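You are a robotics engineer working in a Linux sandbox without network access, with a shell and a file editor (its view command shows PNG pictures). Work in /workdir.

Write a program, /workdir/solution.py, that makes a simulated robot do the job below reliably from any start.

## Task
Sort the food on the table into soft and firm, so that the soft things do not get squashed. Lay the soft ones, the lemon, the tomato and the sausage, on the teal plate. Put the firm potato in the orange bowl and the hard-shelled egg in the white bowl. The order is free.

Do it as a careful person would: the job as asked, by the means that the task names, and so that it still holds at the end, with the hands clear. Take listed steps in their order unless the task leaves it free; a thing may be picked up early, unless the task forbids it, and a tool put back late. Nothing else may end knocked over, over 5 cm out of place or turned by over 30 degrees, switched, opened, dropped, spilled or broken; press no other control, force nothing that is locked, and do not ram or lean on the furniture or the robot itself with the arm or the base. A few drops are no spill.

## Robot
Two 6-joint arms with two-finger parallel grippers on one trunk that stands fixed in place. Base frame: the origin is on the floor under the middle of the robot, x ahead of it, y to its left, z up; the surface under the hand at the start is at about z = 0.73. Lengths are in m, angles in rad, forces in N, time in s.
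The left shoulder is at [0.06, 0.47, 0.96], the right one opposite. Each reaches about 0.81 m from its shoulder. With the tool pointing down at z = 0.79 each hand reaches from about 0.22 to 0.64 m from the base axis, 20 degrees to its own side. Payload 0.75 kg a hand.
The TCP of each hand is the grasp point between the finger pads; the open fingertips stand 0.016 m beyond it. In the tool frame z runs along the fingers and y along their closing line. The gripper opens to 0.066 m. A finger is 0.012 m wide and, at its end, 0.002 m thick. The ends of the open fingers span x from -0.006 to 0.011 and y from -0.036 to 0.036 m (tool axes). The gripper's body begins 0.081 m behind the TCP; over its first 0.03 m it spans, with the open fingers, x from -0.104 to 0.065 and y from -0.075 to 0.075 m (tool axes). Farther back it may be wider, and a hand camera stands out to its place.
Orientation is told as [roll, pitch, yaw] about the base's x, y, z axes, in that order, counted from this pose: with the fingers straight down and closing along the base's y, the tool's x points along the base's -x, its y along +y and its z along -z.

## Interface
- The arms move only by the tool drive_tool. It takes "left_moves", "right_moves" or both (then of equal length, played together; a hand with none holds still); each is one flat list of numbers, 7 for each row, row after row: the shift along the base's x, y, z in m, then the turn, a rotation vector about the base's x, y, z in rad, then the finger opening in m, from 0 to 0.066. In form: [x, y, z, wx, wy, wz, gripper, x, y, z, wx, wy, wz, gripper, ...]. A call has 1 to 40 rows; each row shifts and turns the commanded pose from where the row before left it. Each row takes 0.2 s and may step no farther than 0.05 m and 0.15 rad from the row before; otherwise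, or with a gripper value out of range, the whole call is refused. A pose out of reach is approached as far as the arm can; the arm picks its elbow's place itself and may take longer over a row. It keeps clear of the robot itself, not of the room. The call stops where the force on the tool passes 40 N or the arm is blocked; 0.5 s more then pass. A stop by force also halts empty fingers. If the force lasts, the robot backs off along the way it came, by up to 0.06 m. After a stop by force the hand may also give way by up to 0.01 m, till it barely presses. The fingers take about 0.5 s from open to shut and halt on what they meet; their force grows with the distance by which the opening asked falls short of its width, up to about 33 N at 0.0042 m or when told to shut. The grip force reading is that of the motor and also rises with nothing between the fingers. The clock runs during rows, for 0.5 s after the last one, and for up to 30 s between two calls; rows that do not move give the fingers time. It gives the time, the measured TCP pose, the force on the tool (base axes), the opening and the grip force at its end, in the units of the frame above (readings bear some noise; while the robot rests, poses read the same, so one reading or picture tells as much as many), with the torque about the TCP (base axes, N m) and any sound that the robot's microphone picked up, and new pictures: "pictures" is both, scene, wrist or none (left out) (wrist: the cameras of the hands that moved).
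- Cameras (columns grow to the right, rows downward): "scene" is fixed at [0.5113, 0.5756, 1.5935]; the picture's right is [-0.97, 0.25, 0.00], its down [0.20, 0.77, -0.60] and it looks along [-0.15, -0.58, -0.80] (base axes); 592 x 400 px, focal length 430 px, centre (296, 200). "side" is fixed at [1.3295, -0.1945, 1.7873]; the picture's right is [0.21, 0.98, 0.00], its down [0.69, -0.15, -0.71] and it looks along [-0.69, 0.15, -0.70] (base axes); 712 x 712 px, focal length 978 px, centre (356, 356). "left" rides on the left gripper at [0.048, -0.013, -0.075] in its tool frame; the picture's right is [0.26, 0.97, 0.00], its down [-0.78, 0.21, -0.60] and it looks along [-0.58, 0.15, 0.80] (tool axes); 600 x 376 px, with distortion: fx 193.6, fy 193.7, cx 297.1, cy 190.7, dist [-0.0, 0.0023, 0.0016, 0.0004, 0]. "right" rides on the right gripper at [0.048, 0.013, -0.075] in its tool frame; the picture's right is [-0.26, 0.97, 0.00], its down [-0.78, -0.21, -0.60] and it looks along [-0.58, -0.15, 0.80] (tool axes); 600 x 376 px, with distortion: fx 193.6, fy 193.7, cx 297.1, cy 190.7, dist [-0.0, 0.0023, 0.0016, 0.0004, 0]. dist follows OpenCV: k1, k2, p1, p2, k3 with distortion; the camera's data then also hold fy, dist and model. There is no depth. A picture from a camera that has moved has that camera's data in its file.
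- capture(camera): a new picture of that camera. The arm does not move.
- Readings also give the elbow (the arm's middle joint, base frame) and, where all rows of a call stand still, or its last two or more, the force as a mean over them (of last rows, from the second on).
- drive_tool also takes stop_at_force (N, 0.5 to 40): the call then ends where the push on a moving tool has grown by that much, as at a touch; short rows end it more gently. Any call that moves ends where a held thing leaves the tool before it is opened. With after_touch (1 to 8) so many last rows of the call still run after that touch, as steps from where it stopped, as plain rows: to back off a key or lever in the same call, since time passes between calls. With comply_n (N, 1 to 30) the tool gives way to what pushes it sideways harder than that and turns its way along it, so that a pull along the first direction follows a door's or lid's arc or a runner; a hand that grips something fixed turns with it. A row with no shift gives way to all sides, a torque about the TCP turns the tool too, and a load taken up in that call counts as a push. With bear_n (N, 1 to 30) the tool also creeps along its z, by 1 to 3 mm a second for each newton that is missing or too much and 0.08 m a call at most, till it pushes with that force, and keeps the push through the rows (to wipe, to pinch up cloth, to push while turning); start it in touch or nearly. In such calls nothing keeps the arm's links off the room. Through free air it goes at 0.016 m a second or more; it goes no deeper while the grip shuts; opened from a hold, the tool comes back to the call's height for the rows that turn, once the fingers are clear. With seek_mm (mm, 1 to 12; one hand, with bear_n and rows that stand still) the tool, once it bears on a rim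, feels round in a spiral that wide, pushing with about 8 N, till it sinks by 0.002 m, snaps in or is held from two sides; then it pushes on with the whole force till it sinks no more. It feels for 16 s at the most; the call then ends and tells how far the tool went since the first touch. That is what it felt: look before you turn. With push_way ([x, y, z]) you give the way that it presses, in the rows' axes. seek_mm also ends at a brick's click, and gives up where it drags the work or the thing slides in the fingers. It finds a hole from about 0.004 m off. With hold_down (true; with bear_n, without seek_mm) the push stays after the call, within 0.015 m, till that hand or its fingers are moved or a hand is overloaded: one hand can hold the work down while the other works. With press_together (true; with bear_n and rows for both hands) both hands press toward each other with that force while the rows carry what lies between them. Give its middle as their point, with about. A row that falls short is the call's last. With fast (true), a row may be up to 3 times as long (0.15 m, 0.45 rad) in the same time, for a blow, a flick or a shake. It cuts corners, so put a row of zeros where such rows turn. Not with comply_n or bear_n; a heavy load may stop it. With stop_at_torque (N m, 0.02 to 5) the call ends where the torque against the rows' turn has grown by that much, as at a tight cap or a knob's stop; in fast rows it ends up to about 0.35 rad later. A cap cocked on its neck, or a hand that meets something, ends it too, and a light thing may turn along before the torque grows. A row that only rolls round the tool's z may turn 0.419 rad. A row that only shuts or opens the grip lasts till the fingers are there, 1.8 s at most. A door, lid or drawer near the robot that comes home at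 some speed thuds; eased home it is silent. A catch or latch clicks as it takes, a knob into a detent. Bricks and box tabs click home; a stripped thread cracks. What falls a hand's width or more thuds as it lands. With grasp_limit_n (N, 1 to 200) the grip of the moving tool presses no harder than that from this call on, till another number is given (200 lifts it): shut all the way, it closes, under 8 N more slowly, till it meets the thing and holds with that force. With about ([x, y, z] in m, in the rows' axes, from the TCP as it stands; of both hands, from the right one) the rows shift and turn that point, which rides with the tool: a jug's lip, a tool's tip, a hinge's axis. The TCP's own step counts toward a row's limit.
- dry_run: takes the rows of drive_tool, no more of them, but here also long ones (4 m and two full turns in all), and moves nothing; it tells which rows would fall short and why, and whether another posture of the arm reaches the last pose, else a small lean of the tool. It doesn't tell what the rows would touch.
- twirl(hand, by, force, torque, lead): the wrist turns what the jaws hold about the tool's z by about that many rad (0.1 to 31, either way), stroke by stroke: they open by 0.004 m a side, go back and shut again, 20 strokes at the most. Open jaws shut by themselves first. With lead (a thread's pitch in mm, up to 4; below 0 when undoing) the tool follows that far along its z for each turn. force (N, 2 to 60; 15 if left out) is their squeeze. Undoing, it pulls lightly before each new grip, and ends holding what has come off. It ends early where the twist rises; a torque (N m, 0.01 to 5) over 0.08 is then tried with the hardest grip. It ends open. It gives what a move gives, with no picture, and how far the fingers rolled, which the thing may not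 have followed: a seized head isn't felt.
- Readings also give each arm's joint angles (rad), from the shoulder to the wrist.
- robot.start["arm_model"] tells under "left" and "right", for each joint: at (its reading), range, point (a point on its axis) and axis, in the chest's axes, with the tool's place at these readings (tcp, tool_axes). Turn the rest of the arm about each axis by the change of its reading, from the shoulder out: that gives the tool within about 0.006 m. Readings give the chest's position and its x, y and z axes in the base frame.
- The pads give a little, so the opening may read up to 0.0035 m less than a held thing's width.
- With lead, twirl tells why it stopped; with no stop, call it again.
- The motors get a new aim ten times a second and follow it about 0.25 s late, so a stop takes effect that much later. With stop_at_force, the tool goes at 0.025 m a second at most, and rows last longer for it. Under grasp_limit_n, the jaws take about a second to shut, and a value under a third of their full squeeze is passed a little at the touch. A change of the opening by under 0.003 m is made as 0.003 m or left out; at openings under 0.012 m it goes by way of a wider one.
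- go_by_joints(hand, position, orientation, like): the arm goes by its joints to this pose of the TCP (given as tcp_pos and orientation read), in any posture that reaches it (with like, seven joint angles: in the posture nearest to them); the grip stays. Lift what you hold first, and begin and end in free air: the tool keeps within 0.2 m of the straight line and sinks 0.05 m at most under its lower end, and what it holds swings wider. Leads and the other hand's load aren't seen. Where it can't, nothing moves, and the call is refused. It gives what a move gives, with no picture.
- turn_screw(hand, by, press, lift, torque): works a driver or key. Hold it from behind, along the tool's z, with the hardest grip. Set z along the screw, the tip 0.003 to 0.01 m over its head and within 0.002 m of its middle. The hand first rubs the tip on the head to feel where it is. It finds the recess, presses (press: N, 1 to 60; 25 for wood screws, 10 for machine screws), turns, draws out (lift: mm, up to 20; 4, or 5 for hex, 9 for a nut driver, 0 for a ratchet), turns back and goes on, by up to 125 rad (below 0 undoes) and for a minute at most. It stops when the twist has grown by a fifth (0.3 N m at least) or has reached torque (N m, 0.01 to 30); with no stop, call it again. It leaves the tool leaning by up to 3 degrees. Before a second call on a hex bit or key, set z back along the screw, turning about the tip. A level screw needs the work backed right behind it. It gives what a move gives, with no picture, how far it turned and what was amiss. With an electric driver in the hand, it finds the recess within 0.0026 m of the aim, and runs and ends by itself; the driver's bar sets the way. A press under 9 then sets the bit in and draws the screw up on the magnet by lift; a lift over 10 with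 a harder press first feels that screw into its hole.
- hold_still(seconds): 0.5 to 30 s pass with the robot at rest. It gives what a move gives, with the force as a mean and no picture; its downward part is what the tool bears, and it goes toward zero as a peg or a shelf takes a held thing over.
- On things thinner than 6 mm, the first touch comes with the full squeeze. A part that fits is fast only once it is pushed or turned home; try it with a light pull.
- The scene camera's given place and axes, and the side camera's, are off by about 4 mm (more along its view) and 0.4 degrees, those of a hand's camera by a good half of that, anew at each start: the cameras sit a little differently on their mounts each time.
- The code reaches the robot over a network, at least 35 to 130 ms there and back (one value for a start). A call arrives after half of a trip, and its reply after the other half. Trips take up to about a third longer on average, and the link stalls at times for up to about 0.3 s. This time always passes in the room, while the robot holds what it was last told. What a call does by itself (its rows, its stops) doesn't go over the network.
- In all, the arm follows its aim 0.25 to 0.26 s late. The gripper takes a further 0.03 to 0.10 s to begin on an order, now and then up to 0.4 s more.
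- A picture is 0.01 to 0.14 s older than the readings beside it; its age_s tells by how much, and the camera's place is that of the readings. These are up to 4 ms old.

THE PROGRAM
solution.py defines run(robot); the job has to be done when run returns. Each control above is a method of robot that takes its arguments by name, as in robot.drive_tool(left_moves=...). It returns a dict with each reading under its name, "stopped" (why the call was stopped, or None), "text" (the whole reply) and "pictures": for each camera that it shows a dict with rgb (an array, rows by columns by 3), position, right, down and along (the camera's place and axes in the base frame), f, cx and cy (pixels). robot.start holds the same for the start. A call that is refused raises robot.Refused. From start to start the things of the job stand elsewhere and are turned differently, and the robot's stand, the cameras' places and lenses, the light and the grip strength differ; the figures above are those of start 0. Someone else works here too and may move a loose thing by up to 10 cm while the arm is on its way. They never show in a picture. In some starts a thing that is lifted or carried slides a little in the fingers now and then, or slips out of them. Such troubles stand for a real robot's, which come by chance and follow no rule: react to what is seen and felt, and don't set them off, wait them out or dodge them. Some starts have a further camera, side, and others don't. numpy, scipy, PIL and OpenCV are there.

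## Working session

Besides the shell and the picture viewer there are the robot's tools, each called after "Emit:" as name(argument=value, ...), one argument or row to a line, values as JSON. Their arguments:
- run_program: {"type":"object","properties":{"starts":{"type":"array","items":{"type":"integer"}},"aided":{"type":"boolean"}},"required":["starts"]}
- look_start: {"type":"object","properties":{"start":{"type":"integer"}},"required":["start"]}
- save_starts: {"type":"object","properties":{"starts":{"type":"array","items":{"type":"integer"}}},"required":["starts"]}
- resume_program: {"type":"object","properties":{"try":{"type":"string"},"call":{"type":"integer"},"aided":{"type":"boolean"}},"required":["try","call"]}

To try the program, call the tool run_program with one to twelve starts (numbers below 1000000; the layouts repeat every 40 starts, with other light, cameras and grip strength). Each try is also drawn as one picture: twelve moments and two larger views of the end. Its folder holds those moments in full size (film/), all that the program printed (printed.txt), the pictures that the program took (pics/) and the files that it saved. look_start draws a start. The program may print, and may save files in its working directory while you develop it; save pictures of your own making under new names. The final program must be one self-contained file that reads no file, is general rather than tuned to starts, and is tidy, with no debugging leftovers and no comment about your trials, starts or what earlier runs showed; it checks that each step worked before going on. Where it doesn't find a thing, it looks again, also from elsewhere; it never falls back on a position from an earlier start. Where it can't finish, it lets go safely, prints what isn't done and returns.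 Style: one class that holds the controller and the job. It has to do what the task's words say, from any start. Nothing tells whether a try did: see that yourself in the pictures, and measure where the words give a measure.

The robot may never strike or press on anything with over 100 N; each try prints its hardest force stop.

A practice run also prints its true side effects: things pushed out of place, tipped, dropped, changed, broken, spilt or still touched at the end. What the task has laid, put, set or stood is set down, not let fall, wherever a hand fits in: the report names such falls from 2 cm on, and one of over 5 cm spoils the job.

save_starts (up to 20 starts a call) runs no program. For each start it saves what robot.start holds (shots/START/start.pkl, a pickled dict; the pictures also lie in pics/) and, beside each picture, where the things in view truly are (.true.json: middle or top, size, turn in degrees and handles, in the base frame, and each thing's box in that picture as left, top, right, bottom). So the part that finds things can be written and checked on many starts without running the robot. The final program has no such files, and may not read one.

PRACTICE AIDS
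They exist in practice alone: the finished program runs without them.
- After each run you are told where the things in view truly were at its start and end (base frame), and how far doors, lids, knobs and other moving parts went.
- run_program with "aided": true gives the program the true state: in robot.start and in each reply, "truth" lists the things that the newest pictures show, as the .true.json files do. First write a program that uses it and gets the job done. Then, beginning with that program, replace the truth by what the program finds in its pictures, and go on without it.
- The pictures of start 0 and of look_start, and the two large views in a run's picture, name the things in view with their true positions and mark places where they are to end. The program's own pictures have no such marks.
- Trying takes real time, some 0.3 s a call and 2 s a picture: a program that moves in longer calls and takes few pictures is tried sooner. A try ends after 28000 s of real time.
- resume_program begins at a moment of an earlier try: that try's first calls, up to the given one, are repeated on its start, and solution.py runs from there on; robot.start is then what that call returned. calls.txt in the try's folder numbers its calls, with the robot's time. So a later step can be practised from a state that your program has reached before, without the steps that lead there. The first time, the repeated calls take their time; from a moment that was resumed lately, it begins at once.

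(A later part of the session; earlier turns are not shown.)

View /workdir/view/a.png

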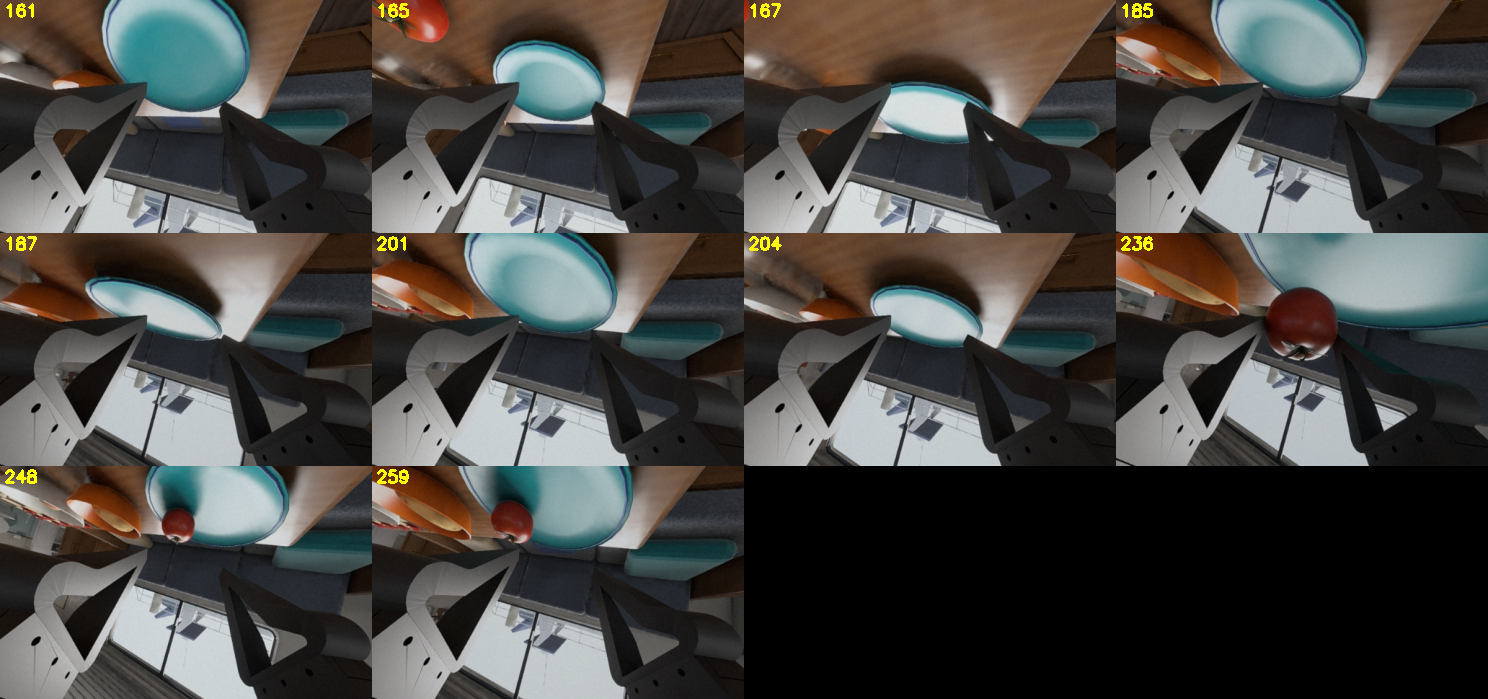

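```bash
cd /workdir; ls; ls runs | tail -30; wc -l dev/core.py; sed -n 1,330p dev/core.py
```

```text
dev
pics
runs
shots
solution.py
start0
tools
view
006_start1
007_start1
007_start2
008_start1
009_start1
010_start0
010_start3
010_start44
010_start45
010_start46
010_start87
010_start88
010_start89
011_start1
012_start1
013_start2
014_start7
015_start7
016_start7
017_start0
017_start1
018_start0
019_start0
020_start0
021_start2
021_start3
021_start4
021_start5
021_start6
021_start7
992 dev/core.py
"""Sorts the food: the soft things onto the teal plate, the potato and the egg into their bowls."""
from types import SimpleNamespace as Record

import cv2
import numpy as np
from scipy.optimize import least_squares
from scipy.spatial import Delaunay, cKDTree
from scipy.spatial.transform import Rotation

TABLE = 0.73
FLOOR = TABLE + .004        # inside of the plate and the bowls
DECK = .87                  # top of the robot's grey platform
WHITE = (255, 255, 255)

# half: half axes, the long one first; height: of the middle (of a vessel: the rim) over its support;
# tones: the colour from shade to glare; spread: how far a colour may stray from these.
KINDS = {
    'plate': Record(half=(.111, .111, .012), height=.019, spread=.16,
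                    tones=[(35, 105, 114), (63, 182, 189), (95, 235, 240), (160, 245, 247)]),
    'orange bowl': Record(half=(.0675, .0675, .058), height=.056, spread=.12,
                          tones=[(123, 39, 13), (191, 72, 24), (223, 107, 44), (243, 148, 85), (252, 200, 150)]),
    'white bowl': Record(half=(.0675, .0675, .058), height=.056, spread=.06,
                         tones=[(115, 108, 98), (191, 183, 170), (222, 219, 209), WHITE]),
    'tomato': Record(half=(.0333, .0333, .029), height=.028, spread=.12,
                     tones=[(90, 25, 14), (152, 50, 28), (224, 82, 44), (252, 127, 92)]),
    'lemon': Record(half=(.041, .0295, .029), height=.0285, spread=.11,
                    tones=[(122, 88, 18), (195, 158, 33), (230, 200, 62), (245, 235, 125), (253, 254, 200), WHITE]),
    'potato': Record(half=(.047, .0335, .0275), height=.027, spread=.055,
                     tones=[(85, 58, 30), (154, 117, 71), (192, 150, 95), (224, 186, 123), (242, 213, 149),
                            (252, 242, 182), WHITE]),
    'sausage': Record(half=(.059, .0123, .012), height=.012, spread=.05,
                      tones=[(117, 80, 65), (196, 149, 133), (226, 181, 164), (243, 205, 189), WHITE]),
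    'egg': Record(half=(.028, .0215, .0215), height=.021, spread=.045,
                  tones=[(85, 56, 40), (151, 106, 81), (191, 139, 110), (224, 174, 141), (242, 205, 173),
                         (252, 237, 210), WHITE]),
}
VESSELS = ('plate', 'orange bowl', 'white bowl')

# squeeze: N; back: how far the TCP stays short of the thing's middle; spot: the wished place from the
# vessel's middle, away from the shoulder and across. What rolls most comes last.
JOB = {
    'egg': Record(vessel='white bowl', squeeze=7, back=.006, spot=(0, 0)),
    'potato': Record(vessel='orange bowl', squeeze=18, back=.008, spot=(0, 0)),
    'sausage': Record(vessel='plate', squeeze=1, back=.007, spot=(-.055, 0)),
    'tomato': Record(vessel='plate', squeeze=3, back=.024, spot=(.015, -.046)),
    'lemon': Record(vessel='plate', squeeze=3, back=.003, spot=(.015, .046)),
}
ATTEMPTS = 7                # for each thing

HANDS = {'left': 1, 'right': -1}
DOWN = np.diag([-1., 1, -1])
UP = np.array([0, 0, 1.])
OPEN = .066
WRIST = .2                  # from the TCP back to the wrist's centre
STRETCH = .59               # from the shoulder to the wrist's centre, at the most
CLEAR = TABLE + .14         # a height at which the empty hand passes over everything
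JOINTS = [0, 1, 3, 4, 5, 6]
PLAY = np.array([.0035, .023, .011, .004, .006, .006])      # how far friction holds each joint back
# Edges of an open finger as the hand's camera sees them, its bulk, and the face of the gripper's body.
FINGER_EDGES = np.array([[(-.025, .0394, -.05), (-.0036, .0336, .01)], [(-.002, .033, .0155), (.004, .033, .0155)],
                         [(.0092, .0367, .012), (.0155, .0511, -.02)]])
FINGER = np.array([[(x, y, z) for x in xs] for y, z, xs in (
    (.035, .016, (-.004, .007)), (.041, 0, (-.007, .011)), (.051, -.02, (-.014, .016)), (.07, -.05, (-.03, .022)))])
BODY = np.array([(x, y, -.081) for x in np.linspace(-.104, .065, 6) for y in np.linspace(-.075, .075, 5)])


class Setback(Exception):
    """A step did not work out; the thing has to be looked for and taken anew."""


class Sorter:
    def __init__(self, robot):
        self.robot = robot
        self.now = robot.start
        self.lag = {hand: np.zeros(6) for hand in HANDS}        # of the joints behind their command
        self.skew = {hand: np.zeros(3) for hand in HANDS}       # true turn of the hand from its reading
        self.mount = {hand: np.zeros(3) for hand in HANDS}      # true place of its camera from the given one
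        self.reach = dict.fromkeys(HANDS, .56)                  # the stretch from which the hand begins to lean
        self.opening = dict.fromkeys(HANDS, OPEN)
        self.tables = self.colour_tables()
        self.things = {}                                        # where each thing is thought to be
        self.placed = {}                                        # things that were seen lying in their vessel
        self.unsure = set()
        self.refuted = {name: [] for name in KINDS}
        self.attempts = dict.fromkeys(JOB, 0)
        self.on_table = []                                      # places that are known to be on the table

    # ------------------------------------------------------------------ geometry

    @staticmethod
    def turn(vector):
        return Rotation.from_rotvec(vector).as_matrix()

    @staticmethod
    def between(first, second):
        return Rotation.from_matrix(second @ first.T).as_rotvec()

    @staticmethod
    def unit(v):
        return v / np.maximum(np.linalg.norm(v, axis=-1, keepdims=True), 1e-12)

    @staticmethod
    def wrap(angle, middle=0., period=2 * np.pi):
        return middle + (angle - middle + period / 2) % period - period / 2

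    @staticmethod
    def apart(first, second):
        return np.linalg.norm((first.centre - second.centre)[:2])

    def lying(self, name, centre, yaw):
        return Record(name=name, centre=np.array(centre, float), axes=self.turn(yaw * UP), bend=0., size=1.)

    @staticmethod
    def heading(thing):
        return np.arctan2(thing.axes[1, 0], thing.axes[0, 0])

    @staticmethod
    def skin(thing, ball):
        """Points of the unit ball as points on the thing, from its middle; the sausage is blunt and bent."""
        points = ball * KINDS[thing.name].half
        if thing.name == 'sausage':
            t = ball[..., 0] ** 2
            points[..., 1:] *= np.sqrt(1 + t + t ** 2 + t ** 3 + t ** 4)[..., None]
            points[..., 1] += thing.bend * t
        return points * thing.size @ thing.axes.T

    def ground(self, points):
        """Height of the table or the vessel under each point."""
        height = np.full(points.shape[:-1], TABLE)
        for name in VESSELS:
            if name in self.things:
                kind = KINDS[name]
                out = np.linalg.norm(points[..., :2] - self.things[name].centre[:2], axis=-1) / kind.half[0]
                height = np.where(out < 1, FLOOR + (TABLE + kind.height - FLOOR) * out ** 3.5, height)
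        return height

    def room(self, points, ignore):
        """Least distance from the points to the things on the table; vessels count as filled."""
        least = .1
        for name, thing in self.things.items():
            if name in ignore:
                continue
            offset, half = points - thing.centre, np.array(KINDS[name].half)
            if name in VESSELS:
                gap = np.maximum(np.linalg.norm(offset[..., :2], axis=-1) - half[0], offset[..., 2])
            else:
                core = (half[0] - half[1]) * thing.axes[:, 0]
                along = np.clip(offset @ core / (core @ core + 1e-12), -1, 1)
                gap = np.linalg.norm(offset - along[..., None] * core, axis=-1) - half[1]
            least = min(least, gap.min())
        return least

    def lies_in(self, thing, vessel):
        return self.apart(thing, self.things[vessel]) < KINDS[vessel].half[0] - .02

    @staticmethod
    def fingers(points, opening):
        one = points - [0, (OPEN - opening) / 2, 0]
        return np.stack([one, one * [1, -1, 1]])

    def hand_points(self, opening):
        finger = np.linspace(FINGER[:-1], FINGER[1:], 6).reshape(-1, 3)
        return np.concatenate([*self.fingers(finger, opening), BODY])

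    # ------------------------------------------------------------------ arms

    def reading(self, hand):
        tool = Rotation.from_euler('xyz', self.now[hand + '_orientation']).as_matrix() @ DOWN
        return np.array(self.now[hand + '_tcp_pos']), tool

    def sag(self, hand, point):
        """The turn from the hand's reading to its true pose; it swings round with the arm."""
        return self.turn(self.turn(self.bearing(hand, point) * UP) @ self.skew[hand])

    def pose(self, hand):
        point, tool = self.reading(hand)
        return point, self.sag(hand, point) @ tool

    def learn(self, hand, skew):
        """Takes in a further skew that the pictures showed, given in the tool's axes."""
        point, tool = self.pose(hand)
        self.skew[hand] = np.clip(self.skew[hand] + self.turn(-self.bearing(hand, point) * UP) @ tool[:, :2] @ skew[:2], -.12, .12)

    def width(self, hand):
        return self.now[hand + '_gripper_width']

    def shoulder(self, hand):
        return np.add(self.robot.start['arm_model'][hand]['point'][1], self.robot.start['chest position'])

    def bearing(self, hand, point):
        way = point - self.shoulder(hand)
        return np.arctan2(way[1], way[0])

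    def leaning(self, hand, point, yaw, back):
        """The most upright tool that reaches the point and the way back from it; None if there is none."""
        way, bearing = point - self.shoulder(hand), self.bearing(hand, point)
        tilts = np.arange(0, 1, .02)
        along = np.stack([np.sin(tilts) * np.cos(bearing), np.sin(tilts) * np.sin(bearing), -np.cos(tilts)], -1)
        stretch = np.max([np.linalg.norm(way - (WRIST + extra) * along, axis=-1) for extra in (0, back)], 0)
        if stretch.min() > STRETCH:
            return None
        tilt = tilts[np.argmin(np.maximum(stretch - self.reach[hand] - .025 * tilts, 0))]
        return self.turn(tilt * np.array([np.sin(bearing), -np.cos(bearing), 0])) @ self.turn(yaw * UP) @ DOWN

    def facing(self, hand, point):
        return self.leaning(hand, point, self.bearing(hand, point), .14)

    def stance(self, hand, point, tool):
        """A pose as position, lean and yaw, the yaw counted the way round that the wrist can turn."""
        lean = self.unit(np.cross(tool[:, 2], UP)) * np.arccos(np.clip(-tool[2, 2], -1, 1))
        flat = self.turn(-lean) @ tool @ DOWN
        return np.r_[point, lean, self.wrap(np.arctan2(flat[1, 0], flat[0, 0]), self.bearing(hand, point))]

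    def route(self, hand, point, tool, leg):
        """The poses on the straight way from where the hand is, both ends included."""
        start, end = self.stance(hand, *self.pose(hand)), self.stance(hand, point, tool)
        legs = int(max(np.linalg.norm(end[:3] - start[:3]), .1 * abs(end[6] - start[6])) / leg) + 1
        return [(via[:3], self.turn(via[3:6]) @ self.turn(via[6] * UP) @ DOWN) for via in np.linspace(start, end, legs + 1)]

    def forward(self, hand, angles):
        model = self.robot.start['arm_model'][hand]
        frame, shift = np.eye(3), np.array(self.robot.start['chest position'], float)
        axes, points = [], []
        for joint, angle in zip(JOINTS, angles):
            axis, point = np.array(model['axis'][joint]), np.array(model['point'][joint])
            axes.append(frame @ axis)
            points.append(frame @ point + shift)
            swing = self.turn(axis * (angle - model['at'][joint]))
            shift, frame = shift + frame @ (point - swing @ point), frame @ swing
        tcp = frame @ model['tcp'] + shift
        jacobian = np.vstack([np.cross(axes, tcp - np.array(points)).T, np.transpose(axes)])
        return tcp, frame @ np.transpose(model['tool_axes']), jacobian

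    def inverse(self, hand, point, tool):
        angles = np.array(self.now[hand + '_joint angles'])[JOINTS]
        for _ in range(60):
            tcp, axes, jacobian = self.forward(hand, angles)
            miss = np.r_[point - tcp, self.between(axes, tool)]
            if np.abs(miss).max() < 2e-5:
                return angles
            change = np.linalg.solve(jacobian.T @ jacobian + 1e-5 * np.eye(6), jacobian.T @ miss)
            angles = angles + change * min(1, .3 / np.abs(change).max())
        raise Setback(f'the {hand} hand does not reach {point.round(2)}')

    def drive(self, hand, rows, **options):
        moves = [float(x) for row in rows for x in (*row, self.opening[hand])]
        try:
            self.now = self.robot.drive_tool(**{hand + '_moves': moves}, **options)
        except self.robot.Refused as refusal:
            raise Setback(f'a move of the {hand} arm was refused: {refusal}') from refusal
        if self.now['stopped']:
            self.lag[hand] = np.zeros(6)
            if 'force' in self.now['stopped']:
                self.reach[hand] = max(self.reach[hand] - .01, .53)     # a stretched arm takes its friction for a push
            raise Setback(self.now['stopped'])

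    def step(self, hand, point, tool, pace):
        """One straight move; it first takes up the play of the joints that change direction."""
        here, there = self.inverse(hand, *self.reading(hand)), self.inverse(hand, point, self.sag(hand, point).T @ tool)
        change, lag = there - here, self.lag[hand]
        slack = .8 * PLAY * np.sign(change) - lag
        lead = lag + slack * (slack * change > 0) * np.clip(np.abs(change) / .002, 0, 1)
        poses = [self.forward(hand, angles) for angles in (here + lag, here + lead, there + lead)]
        rows = []
        for (start, first, _), (end, second, _), stride in zip(poses, poses[1:], (.04, pace)):
            twist = np.r_[end - start, self.between(first, second)]
            count = int(np.clip(np.ceil(max(np.linalg.norm(twist[:3]) / stride, np.linalg.norm(twist[3:]) / .12)), 1, 36))
            rows += [twist / count] * count
        self.drive(hand, rows)
        self.lag[hand] = np.clip(there + lead - self.inverse(hand, *self.reading(hand)), -PLAY, PLAY)

    def move(self, hand, point, tool, within=.004, pace=.03, tries=3, leg=.14):
        for via in self.route(hand, point, tool, leg)[1:-1]:
            self.step(hand, *via, pace)
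        for _ in range(tries):
            self.step(hand, point, tool, pace)
            if np.linalg.norm(point - self.pose(hand)[0]) < within:
                break

    def set_fingers(self, hand, opening, **options):
        self.opening[hand] = opening
        self.drive(hand, np.zeros((2, 6)), **options)

    def let_go(self, hand, opening):
        """Opens the fingers. They ignore an order under 3 mm, so round a wide thing they may have to shut more first."""
        self.set_fingers(hand, opening)
        for force in (5, 6, 7, 10, 20, 30):
            if self.width(hand) < opening - .001:
                self.drive(hand, np.zeros((4, 6)))
            if self.width(hand) > opening - .001:
                return
            self.note('STUCK', self.width(hand), force)
            self.set_fingers(hand, 0, grasp_limit_n=force)
            self.set_fingers(hand, opening)

    def rise(self, hand, height=CLEAR):
        """Draws the hand back along its fingers up to that height."""
        point, tool = self.pose(hand)
        if point[2] < height - .005:
            self.move(hand, point + tool[:, 2] * (height - point[2]) / tool[2, 2], tool, within=.01, pace=.015)

    def park(self, hand):
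        side = HANDS[hand]
        rest = np.array([.2, .3 * side, 1.08])
        if np.linalg.norm(self.pose(hand)[0] - rest) > .04:
            self.rise(hand)
            self.move(hand, rest, self.turn(-.8 * side * UP) @ DOWN, pace=.04, tries=1)

    # ------------------------------------------------------------------ pictures

    @staticmethod
    def tint(rgb):
        rgb = np.asarray(rgb, np.float32)
        top = rgb.max(-1)
        return np.stack([(rgb[..., 0] - rgb[..., 1]) / (top + 8), (rgb[..., 1] - rgb[..., 2]) / (top + 8), top / 700], -1)

    def colour_tables(self):
        """For each kind of thing, how much each colour looks like it."""
        levels = np.arange(2, 256, 4)
        cube = self.tint(np.stack(np.meshgrid(levels, levels, levels, indexing='ij'), -1)).reshape(-1, 3)
        tables = {}
        for name, kind in KINDS.items():
            path = np.concatenate([np.linspace(a, b, 20) for a, b in zip(kind.tones, kind.tones[1:])])
            distance = cKDTree(self.tint(path)).query(cube)[0] / kind.spread
            telling = 1 if name == 'white bowl' else np.clip(.5 + 4 * np.hypot(cube[:, 0], cube[:, 1]), 0, 1)
            tables[name] = (telling / (1 + distance ** 4)).astype(np.float32)
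        tables['lemon'] *= 1 - .7 * tables['potato']
        return tables

    def look(self, camera):
```

```bash
cd /workdir; sed -n 330,640p dev/core.py
```

```text
    def look(self, camera):
        if camera in HANDS:
            self.drive(camera, np.zeros((1, 6)), pictures='wrist')
        reply = self.now if camera in HANDS else self.robot.capture(camera=camera)
        return self.make_view(camera, reply['pictures'][camera])

    def overview(self):
        return [self.look(camera) for camera in self.robot.start['pictures'] if camera not in HANDS]

    def make_view(self, camera, picture):
        """A picture with its geometry, the fingers masked out and the colours balanced on the robot's grey."""
        rgb = cv2.GaussianBlur(picture['rgb'], (0, 0), .7).astype(np.float32)
        view = Record(
            eye=np.array(picture['position'], float), axes=np.array([picture[k] for k in ('right', 'down', 'along')], float),
            focal=np.array([picture['f'], picture.get('fy', picture['f'])]),
            middle=np.array([picture['cx'], picture['cy']]) - .5, lens=picture.get('dist', np.zeros(5)),
            rgb=rgb, free=np.ones(rgb.shape[:2], np.float32))
        if camera in HANDS:
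            view.tcp, view.tool = self.pose(camera)
            read = self.reading(camera)[1]
            view.mount, view.aim = (view.eye - view.tcp) @ read + self.mount[camera], view.axes @ read
            self.skewed(view, np.zeros(3))
            bulk = np.concatenate([FINGER_EDGES.reshape(-1, 3), *FINGER[2:], [(-.04, .04, -.07), (0, .08, -.07)]])
            for finger in self.fingers(bulk, self.width(camera)):
                self.cover(view.free, view, view.tcp + finger @ view.tool.T)
            grey, usual = rgb[view.free == 0], (1.05, 1, .97)
        else:
            deck = np.stack(np.meshgrid(np.arange(0, .14, .005), np.arange(-.35, .35, .005), DECK), -1).reshape(-1, 3)
            grey, usual = self.sample(rgb, self.project(view, deck)), (1.014, 1, 1.018)
        grey = grey[(grey.min(-1) > 20) & (grey.max(-1) < 250)]
        gain = np.clip(usual / np.median(grey / grey[:, 1:2], 0), .85, 1.18) if len(grey) > 50 else 1
        rgb = np.minimum(rgb * (1 + (gain - 1) * np.minimum((255 - rgb) / 20, 1)), 255).astype(np.float32)
        level = rgb.astype(np.int32) >> 2
        view.code = level[..., 0] << 12 | level[..., 1] << 6 | level[..., 2]
        view.lab = cv2.cvtColor(rgb / 255, cv2.COLOR_RGB2Lab)
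        return view

    def skewed(self, view, skew):
        """Turns a hand's camera about the TCP by what the hand truly stands off its reading."""
        tool = view.tool @ self.turn(skew)
        view.eye, view.axes = view.tcp + tool @ view.mount, view.aim @ tool.T
        return view

    def cover(self, mask, view, points):
        hull = cv2.convexHull(self.project(view, points).round().astype(np.int32))
        cv2.fillPoly(mask, [hull], 0)
        cv2.polylines(mask, [hull], True, 0, 3)

    @staticmethod
    def project(view, points):
        c = (points - view.eye) @ view.axes.T
        depth = np.maximum(c[..., 2], 1e-3)
        x, y = np.clip(c[..., 0] / depth, -3, 3), np.clip(c[..., 1] / depth, -3, 3)
        k1, k2, p1, p2, k3 = view.lens
        r = np.minimum(x * x + y * y, 4)
        gain = 1 + r * (k1 + r * (k2 + r * k3))
        bent = [x * gain + 2 * p1 * x * y + p2 * (r + 2 * x * x), y * gain + p1 * (r + 2 * y * y) + 2 * p2 * x * y]
        return np.stack(bent, -1) * view.focal + view.middle

    @staticmethod
    def sample(image, pixels):
        flat = pixels.reshape(-1, 2).astype(np.float32)
        rows = np.pad(flat, ((0, -len(flat) % 1024), (0, 0))).reshape(-1, 1024, 2)
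        values = cv2.remap(image, rows, None, cv2.INTER_LINEAR)
        return values.reshape((-1,) + image.shape[2:])[:len(flat)].reshape(pixels.shape[:-1] + image.shape[2:])

    def calibrate(self, hand):
        """Finds where the hand's camera truly sits, from the edges of the open fingers."""
        view = self.look(hand)
        smooth = cv2.GaussianBlur(np.sqrt(view.rgb.astype(np.float32)), (0, 0), .7)
        edges = np.sqrt((cv2.Sobel(smooth, -1, 1, 0) ** 2 + cv2.Sobel(smooth, -1, 0, 1) ** 2).sum(-1))
        lines = self.fingers(FINGER_EDGES, OPEN).reshape(-1, 2, 3) @ view.tool.T + view.tcp
        counts = [14, 5, 14] * 2
        points = np.concatenate([np.linspace(*line, count) for line, count in zip(lines, counts)])
        ahead = points + .01 * np.repeat(lines[:, 1] - lines[:, 0], counts, 0)
        steps = np.arange(-7, 8) * .001
        shifts = np.stack(np.meshgrid(steps, steps, steps), -1).reshape(-1, 3)
        strength = self.sample(np.sqrt(cv2.GaussianBlur(edges, (0, 0), 1.2)), self.project(view, points - shifts[:, None]))
        shift = shifts[np.argmax(strength.mean(-1) - 550 * (shifts ** 2).sum(-1))]
        for _ in range(2):
            pixels = self.project(view, points - shift)
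            normal = self.unit(self.project(view, ahead - shift) - pixels)[:, ::-1] * [1, -1]
            offsets = np.linspace(-2.5, 2.5, 21)
            profile = self.sample(edges, pixels[:, None] + normal[:, None] * offsets[:, None])
            weight = np.maximum(profile - .7 * profile.max(-1, keepdims=True), 1e-6)
            found = pixels + normal * (weight @ offsets / weight.sum(-1))[:, None]
            clear = (profile.max(-1) > 2) & (np.abs(offsets[profile.argmax(-1)]) < 2.4)
            shift = least_squares(lambda s: np.r_[((self.project(view, points - s) - found) * normal).sum(-1) * clear, s / .005],
                                  shift, loss='soft_l1', f_scale=.4, x_scale=.001).x
        self.mount[hand] = self.mount[hand] + shift @ view.tool

    # ------------------------------------------------------------------ finding things

    def silhouette(self, view, thing, count=24):
        """Points where the camera's rays graze the thing; its centre may be a list of centres."""
        eye = (view.eye - thing.centre) @ thing.axes / KINDS[thing.name].half
        far = np.maximum(np.linalg.norm(eye, axis=-1, keepdims=True), 1.05)
        toward = self.unit(eye)
        across = self.unit(np.cross(toward, [1, 0, 0]))
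        angle = np.linspace(0, 2 * np.pi, count, endpoint=False)[:, None]
        ring = np.cos(angle) * across[..., None, :] + np.sin(angle) * np.cross(toward, across)[..., None, :]
        ring = (toward / far)[..., None, :] + ring * np.sqrt(1 - far ** -2)[..., None, :]
        if thing.name in VESSELS:
            ring = np.where(ring[..., 2:] > 0, self.unit(ring * [1, 1, 0]), ring)
        return thing.centre[..., None, :] + self.skin(thing, ring)

    def outline(self, view, thing, count):
        """The thing's outline in the picture, with outward normals and pixels per metre."""
        points = self.silhouette(view, thing, count)
        rim = self.project(view, points)
        normal = self.unit((np.roll(rim, -1, -2) - np.roll(rim, 1, -2))[..., ::-1] * [1, -1])
        normal *= np.sign((normal * (rim - rim.mean(-2, keepdims=True))).sum((-1, -2), keepdims=True))
        return rim, normal, view.focal[0] / np.maximum((points - view.eye) @ view.axes[2], .03)

    def rate(self, view, thing, likeness):
        """How well the thing explains the picture: its colour inside, not outside, and an edge all round."""
        rim, normal, scale = self.outline(view, thing, 48 if thing.name in VESSELS else 24)
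        band = normal * np.maximum(.004 * scale, 2)[..., None]
        inner, outer = rim - band, rim + band
        seen = self.sample(view.free, inner) * self.sample(view.free, outer)

        def average(values, weight):
            return (values * weight).sum(-1) / (weight.sum(-1) + .03 * weight.shape[-1])

        body = np.concatenate([inner, (inner + rim.mean(-2, keepdims=True)) / 2], -2)
        inside = average(self.sample(likeness, body), self.sample(view.free, body))
        outside = average(self.sample(likeness, outer) + self.sample(likeness, outer + band), seen) / 2
        step = np.linalg.norm(self.sample(view.lab, inner) - self.sample(view.lab, outer), axis=-1)
        contrast = average(np.minimum(step / 20, 1), seen)
        return inside * (contrast - .5 * outside) * np.minimum(seen.mean(-1) / (.2 if thing.name in VESSELS else .6), 1)

    def score_map(self, view, name, grid):
        """The best rating at each place of the grid, and the yaw that gives it."""
        likeness = self.tables[name][view.code]
        core = KINDS[name].half[1] * .7 * np.array([[0, 0, 0], [1, 0, 0], [-1, 0, 0], [0, 1, 0], [0, -1, 0]])
        pixels = self.project(view, grid[..., None, :] + core)
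        hopeful = self.sample(likeness * view.free, pixels).sum(-1) > .3 * self.sample(view.free, pixels).sum(-1) + .1
        score, turned = np.zeros(grid.shape[:2], np.float32), np.zeros(grid.shape[:2])
        if hopeful.any():
            count = {'sausage': 24, 'potato': 8, 'lemon': 6, 'egg': 6}.get(name, 1)
            yaws = np.arange(count) * np.pi / count
            rated = np.array([self.rate(view, self.lying(name, grid[hopeful], yaw), likeness) for yaw in yaws])
            score[hopeful], turned[hopeful] = rated.max(0), yaws[rated.argmax(0)]
        return score, turned

    def vacant(self, view, name, grid):
        """Weights that count against the places where the picture shows another known thing."""
        mask = np.ones_like(view.free)
        for other, thing in self.things.items():
            if name in JOB and other not in (name, JOB[name].vessel, *self.unsure):
                heart = Record(**{**vars(thing), 'size': .9 if other in VESSELS else .6})
                if ((thing.centre - view.eye) @ view.axes[2]) > .05:
                    self.cover(mask, view, self.silhouette(view, heart))
        return .4 + .6 * self.sample(mask, self.project(view, grid))

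    def places(self, name, low, high, pitch):
        """A grid of places where the thing's middle would lie."""
        axes = [np.arange(a, b, pitch) for a, b in zip(low, high)]
        grid = np.stack(np.meshgrid(*axes, [TABLE], indexing='ij'), -1)[:, :, 0]
        grid[..., 2] = (TABLE if name in VESSELS else self.ground(grid)) + KINDS[name].height
        return grid

    @staticmethod
    def spread_out(score, inner, outer):
        """The best score between inner and outer grid steps from each place."""
        steps = np.arange(-outer, outer + 1)
        away = np.hypot(steps[:, None], steps)
        return cv2.dilate(score, ((away >= inner) & (away <= outer)).astype(np.uint8))

    def search(self, views, name):
        """The likeliest place of the thing on the whole table and its score; patterns that repeat count less."""
        pitch = .004
        grid = self.places(name, (.16, -.56), (.84, .56), pitch)
        maps = [self.score_map(view, name, grid) for view in views]
        scores = []
        for view, (score, _) in zip(views, maps):
            score = np.maximum(score, 0) * self.vacant(view, name, grid)
            if name in JOB:
                score -= .7 * self.spread_out(score, int(max(.04, KINDS[name].half[0]) / pitch), int(.09 / pitch))
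            scores.append(np.maximum(score, 0))
        total = np.mean([self.spread_out(score, 0, 3) for score in scores], 0)
        for place in self.refuted[name]:
            total[np.linalg.norm(grid - place, axis=-1) < .04] *= .4
        peak = np.unravel_index(total.argmax(), total.shape)
        near = np.linalg.norm(grid - grid[peak], axis=-1) < .025
        bests = [np.unravel_index((score * near).argmax(), score.shape) for score in scores]
        weights = np.array([score[best] * near[best] for score, best in zip(scores, bests)]) ** 2
        centre = np.average([grid[peak]] + [grid[best] for best in bests], 0, np.r_[1e-9, weights])
        clearest = weights.argmax()
        self.note_total = total, grid
        return self.lying(name, centre, maps[clearest][1][bests[clearest]]), total[peak]

    def spot(self, view, name, around, reach):
        """The thing as this view shows it near a place, and its score."""
        grid = self.places(name, around[:2] - reach, around[:2] + reach, .003)
        score, yaw = self.score_map(view, name, grid)
        away = np.linalg.norm((grid - around)[..., :2], axis=-1)
        best = np.unravel_index(np.argmax(score * self.vacant(view, name, grid) - away - (away > reach)), score.shape)
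        return self.lying(name, grid[best], yaw[best]), score[best]

    def trace(self, view, thing, reach):
        """Follows the thing's true edge within reach of its expected outline."""
        count = 120 if thing.name in VESSELS else 72
        rim, normal, scale = self.outline(view, thing, count)
        offsets = np.linspace(-reach, reach, 41)
        way = normal[:, None]
        pixels = rim[:, None] + (scale[:, None] * offsets)[..., None] * way
        likeness = self.tables[thing.name][view.code]
        step = np.linalg.norm(self.sample(view.lab, pixels - way) - self.sample(view.lab, pixels + way), axis=-1)
        free = self.sample(view.free, pixels - 2 * way) * self.sample(view.free, pixels + 2 * way) > .99
        fading = self.sample(likeness, pixels - 3 * way) - self.sample(likeness, pixels + 3 * way)
        gain = np.where(free, np.sqrt(step) * (1 + .5 * fading), 2) - .5 * (offsets / reach) ** 2
        kink = .5 * ((offsets[:, None] - offsets) / .0012) ** 2
        total, choices = np.zeros(len(offsets)), []
        for row in np.concatenate([gain] * 3):
            options = total - kink
            choices.append(options.argmax(1))
            total = options.max(1) + row
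        path = [total.argmax()]
        for choice in choices[:0:-1]:
            path.append(choice[path[-1]])
        taken = np.arange(count), np.array(path[::-1][count:2 * count])
        return Record(view=view, edge=pixels[taken], normal=normal, scale=scale, free=free[taken],
                      weight=np.minimum(step[taken] / 10, 1) * free[taken])

    def misfit(self, sighting, thing, skew):
        """How far the traced edge lies outside the thing's outline, in metres."""
        view = self.skewed(sighting.view, skew)
        rim = self.project(view, self.silhouette(view, thing, len(sighting.edge)))
        return ((sighting.edge - rim) * sighting.normal).sum(-1) / sighting.scale

    def fit(self, sightings, thing, skew, height):
        """The thing's pose and the hand's skew that suit all sightings; a held thing has no known height."""
        held = height is None
        doubts = np.r_[.02, .02, .02 if held else .001, .5, .01, .003 if held or thing.name in VESSELS else .025,
                       np.array([.04, .04, .005]) / (100 if held else 1)]
        expected = np.r_[thing.centre[:2], thing.centre[2] if held else height, 0, 0, 1, 0, 0, 0]

        def moved(x):
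            return Record(name=thing.name, centre=x[:3], axes=thing.axes @ self.turn(x[3] * UP), bend=x[4], size=x[5])

        def residuals(x):
            edges = np.concatenate([self.misfit(s, moved(x), x[6:]) * s.weight / .001 for s in sightings])
            return np.r_[.4 * edges / (1 + edges ** 2) ** .25, (x - expected) / doubts]

        start = np.r_[thing.centre, 0, thing.bend, thing.size, skew]
        x = least_squares(residuals, start, x_scale=[.001] * 3 + [.03, .001] + [.01] * 4, max_nfev=20).x
        return moved(x), x[6:]

    def refine(self, view, thing, skew, sightings, height):
        """Adds this view to the sightings and fits the thing to them."""
        sightings.append(None)
        for reach in (.009, .005):
            sightings[-1] = self.trace(self.skewed(view, skew), thing, reach)
            thing, skew = self.fit(sightings, thing, skew, height)
        self.skewed(view, skew)
        return thing, skew

    def agreement(self, sighting, thing, skew):
        """The share of the visible outline that lies on a clear edge."""
        good = np.minimum(1.5 * sighting.weight, 1) / (1 + (self.misfit(sighting, thing, skew) / .0025) ** 4)
        return good.sum() / max(sighting.free.sum(), (.15 if thing.name in VESSELS else .6) * len(good))

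    def recognise(self, view, name, around, reach):
        """The thing near a place, if colour and outline suit it and no other food better; else None."""
        seen, score = self.spot(view, name, around, reach)
        if score < .15 or (name in JOB and score < max(self.spot(view, other, seen.centre, .01)[1]
                                                       for other in JOB if other != name) - .1):
            self.note('  not', name, 'score %.2f' % score)
            return None
        sightings = []
        seen, skew = self.refine(view, seen, np.zeros(3), sightings, seen.centre[2])
        agreement = self.agreement(sightings[0], seen, skew)
        self.skewed(view, np.zeros(3))
        self.note('  sees', name, 'score %.2f agree %.2f' % (score, agreement), 'moved', (seen.centre - around) * 1000)
        return seen if agreement > .55 and agreement + score > .9 else None

    def off_middle(self, sighting, thing, skew, across):
        """How far the middle between the thing's two flanks lies from its centre, along the closing line."""
        out = self.misfit(sighting, thing, skew)
        points = self.silhouette(sighting.view, thing, len(out))
        side = self.unit(points - thing.centre) @ across
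        flanks = [np.exp((sign * side - 1) / .04) * (sighting.weight + .02) for sign in (1, -1)]
        return (np.average(out, weights=flanks[0]) - np.average(out, weights=flanks[1])) / 2

    def survey(self):
        """Finds all things with the fixed cameras."""
        views = self.overview()
        for name in KINDS:
            seen, score = self.search(views, name)
            self.note('survey', name, seen.centre * 1000, 'score %.2f' % score)
            if name in self.placed and (score < .3 or self.apart(seen, self.placed[name]) < .035):
                seen, score = self.placed[name], 1
            self.things[name] = seen
            self.unsure = self.unsure - {name} if score > .2 else self.unsure | {name}
            if score > .3 and len(self.on_table) < len(KINDS):
                self.on_table.append(seen.centre[:2])

    def seek(self, name):
        """Looks from several places with the hands' cameras for a thing that the fixed ones hardly show."""
        best = .25
        for hand, side in HANDS.items():
            for x, y in ((.28, .33), (.28, .08), (.45, .08), (.45, .33)):
                lookout = np.array([x, y * side, TABLE + .22])
                self.move(hand, lookout, self.leaning(hand, lookout, 0, 0), tries=1)
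                seen, score = self.search([self.look(hand)], name)
                self.note('seek', name, hand, seen.centre * 1000, 'score %.2f' % score)
                if score > best:
                    self.things[name], best = seen, score
            self.park(hand)
```

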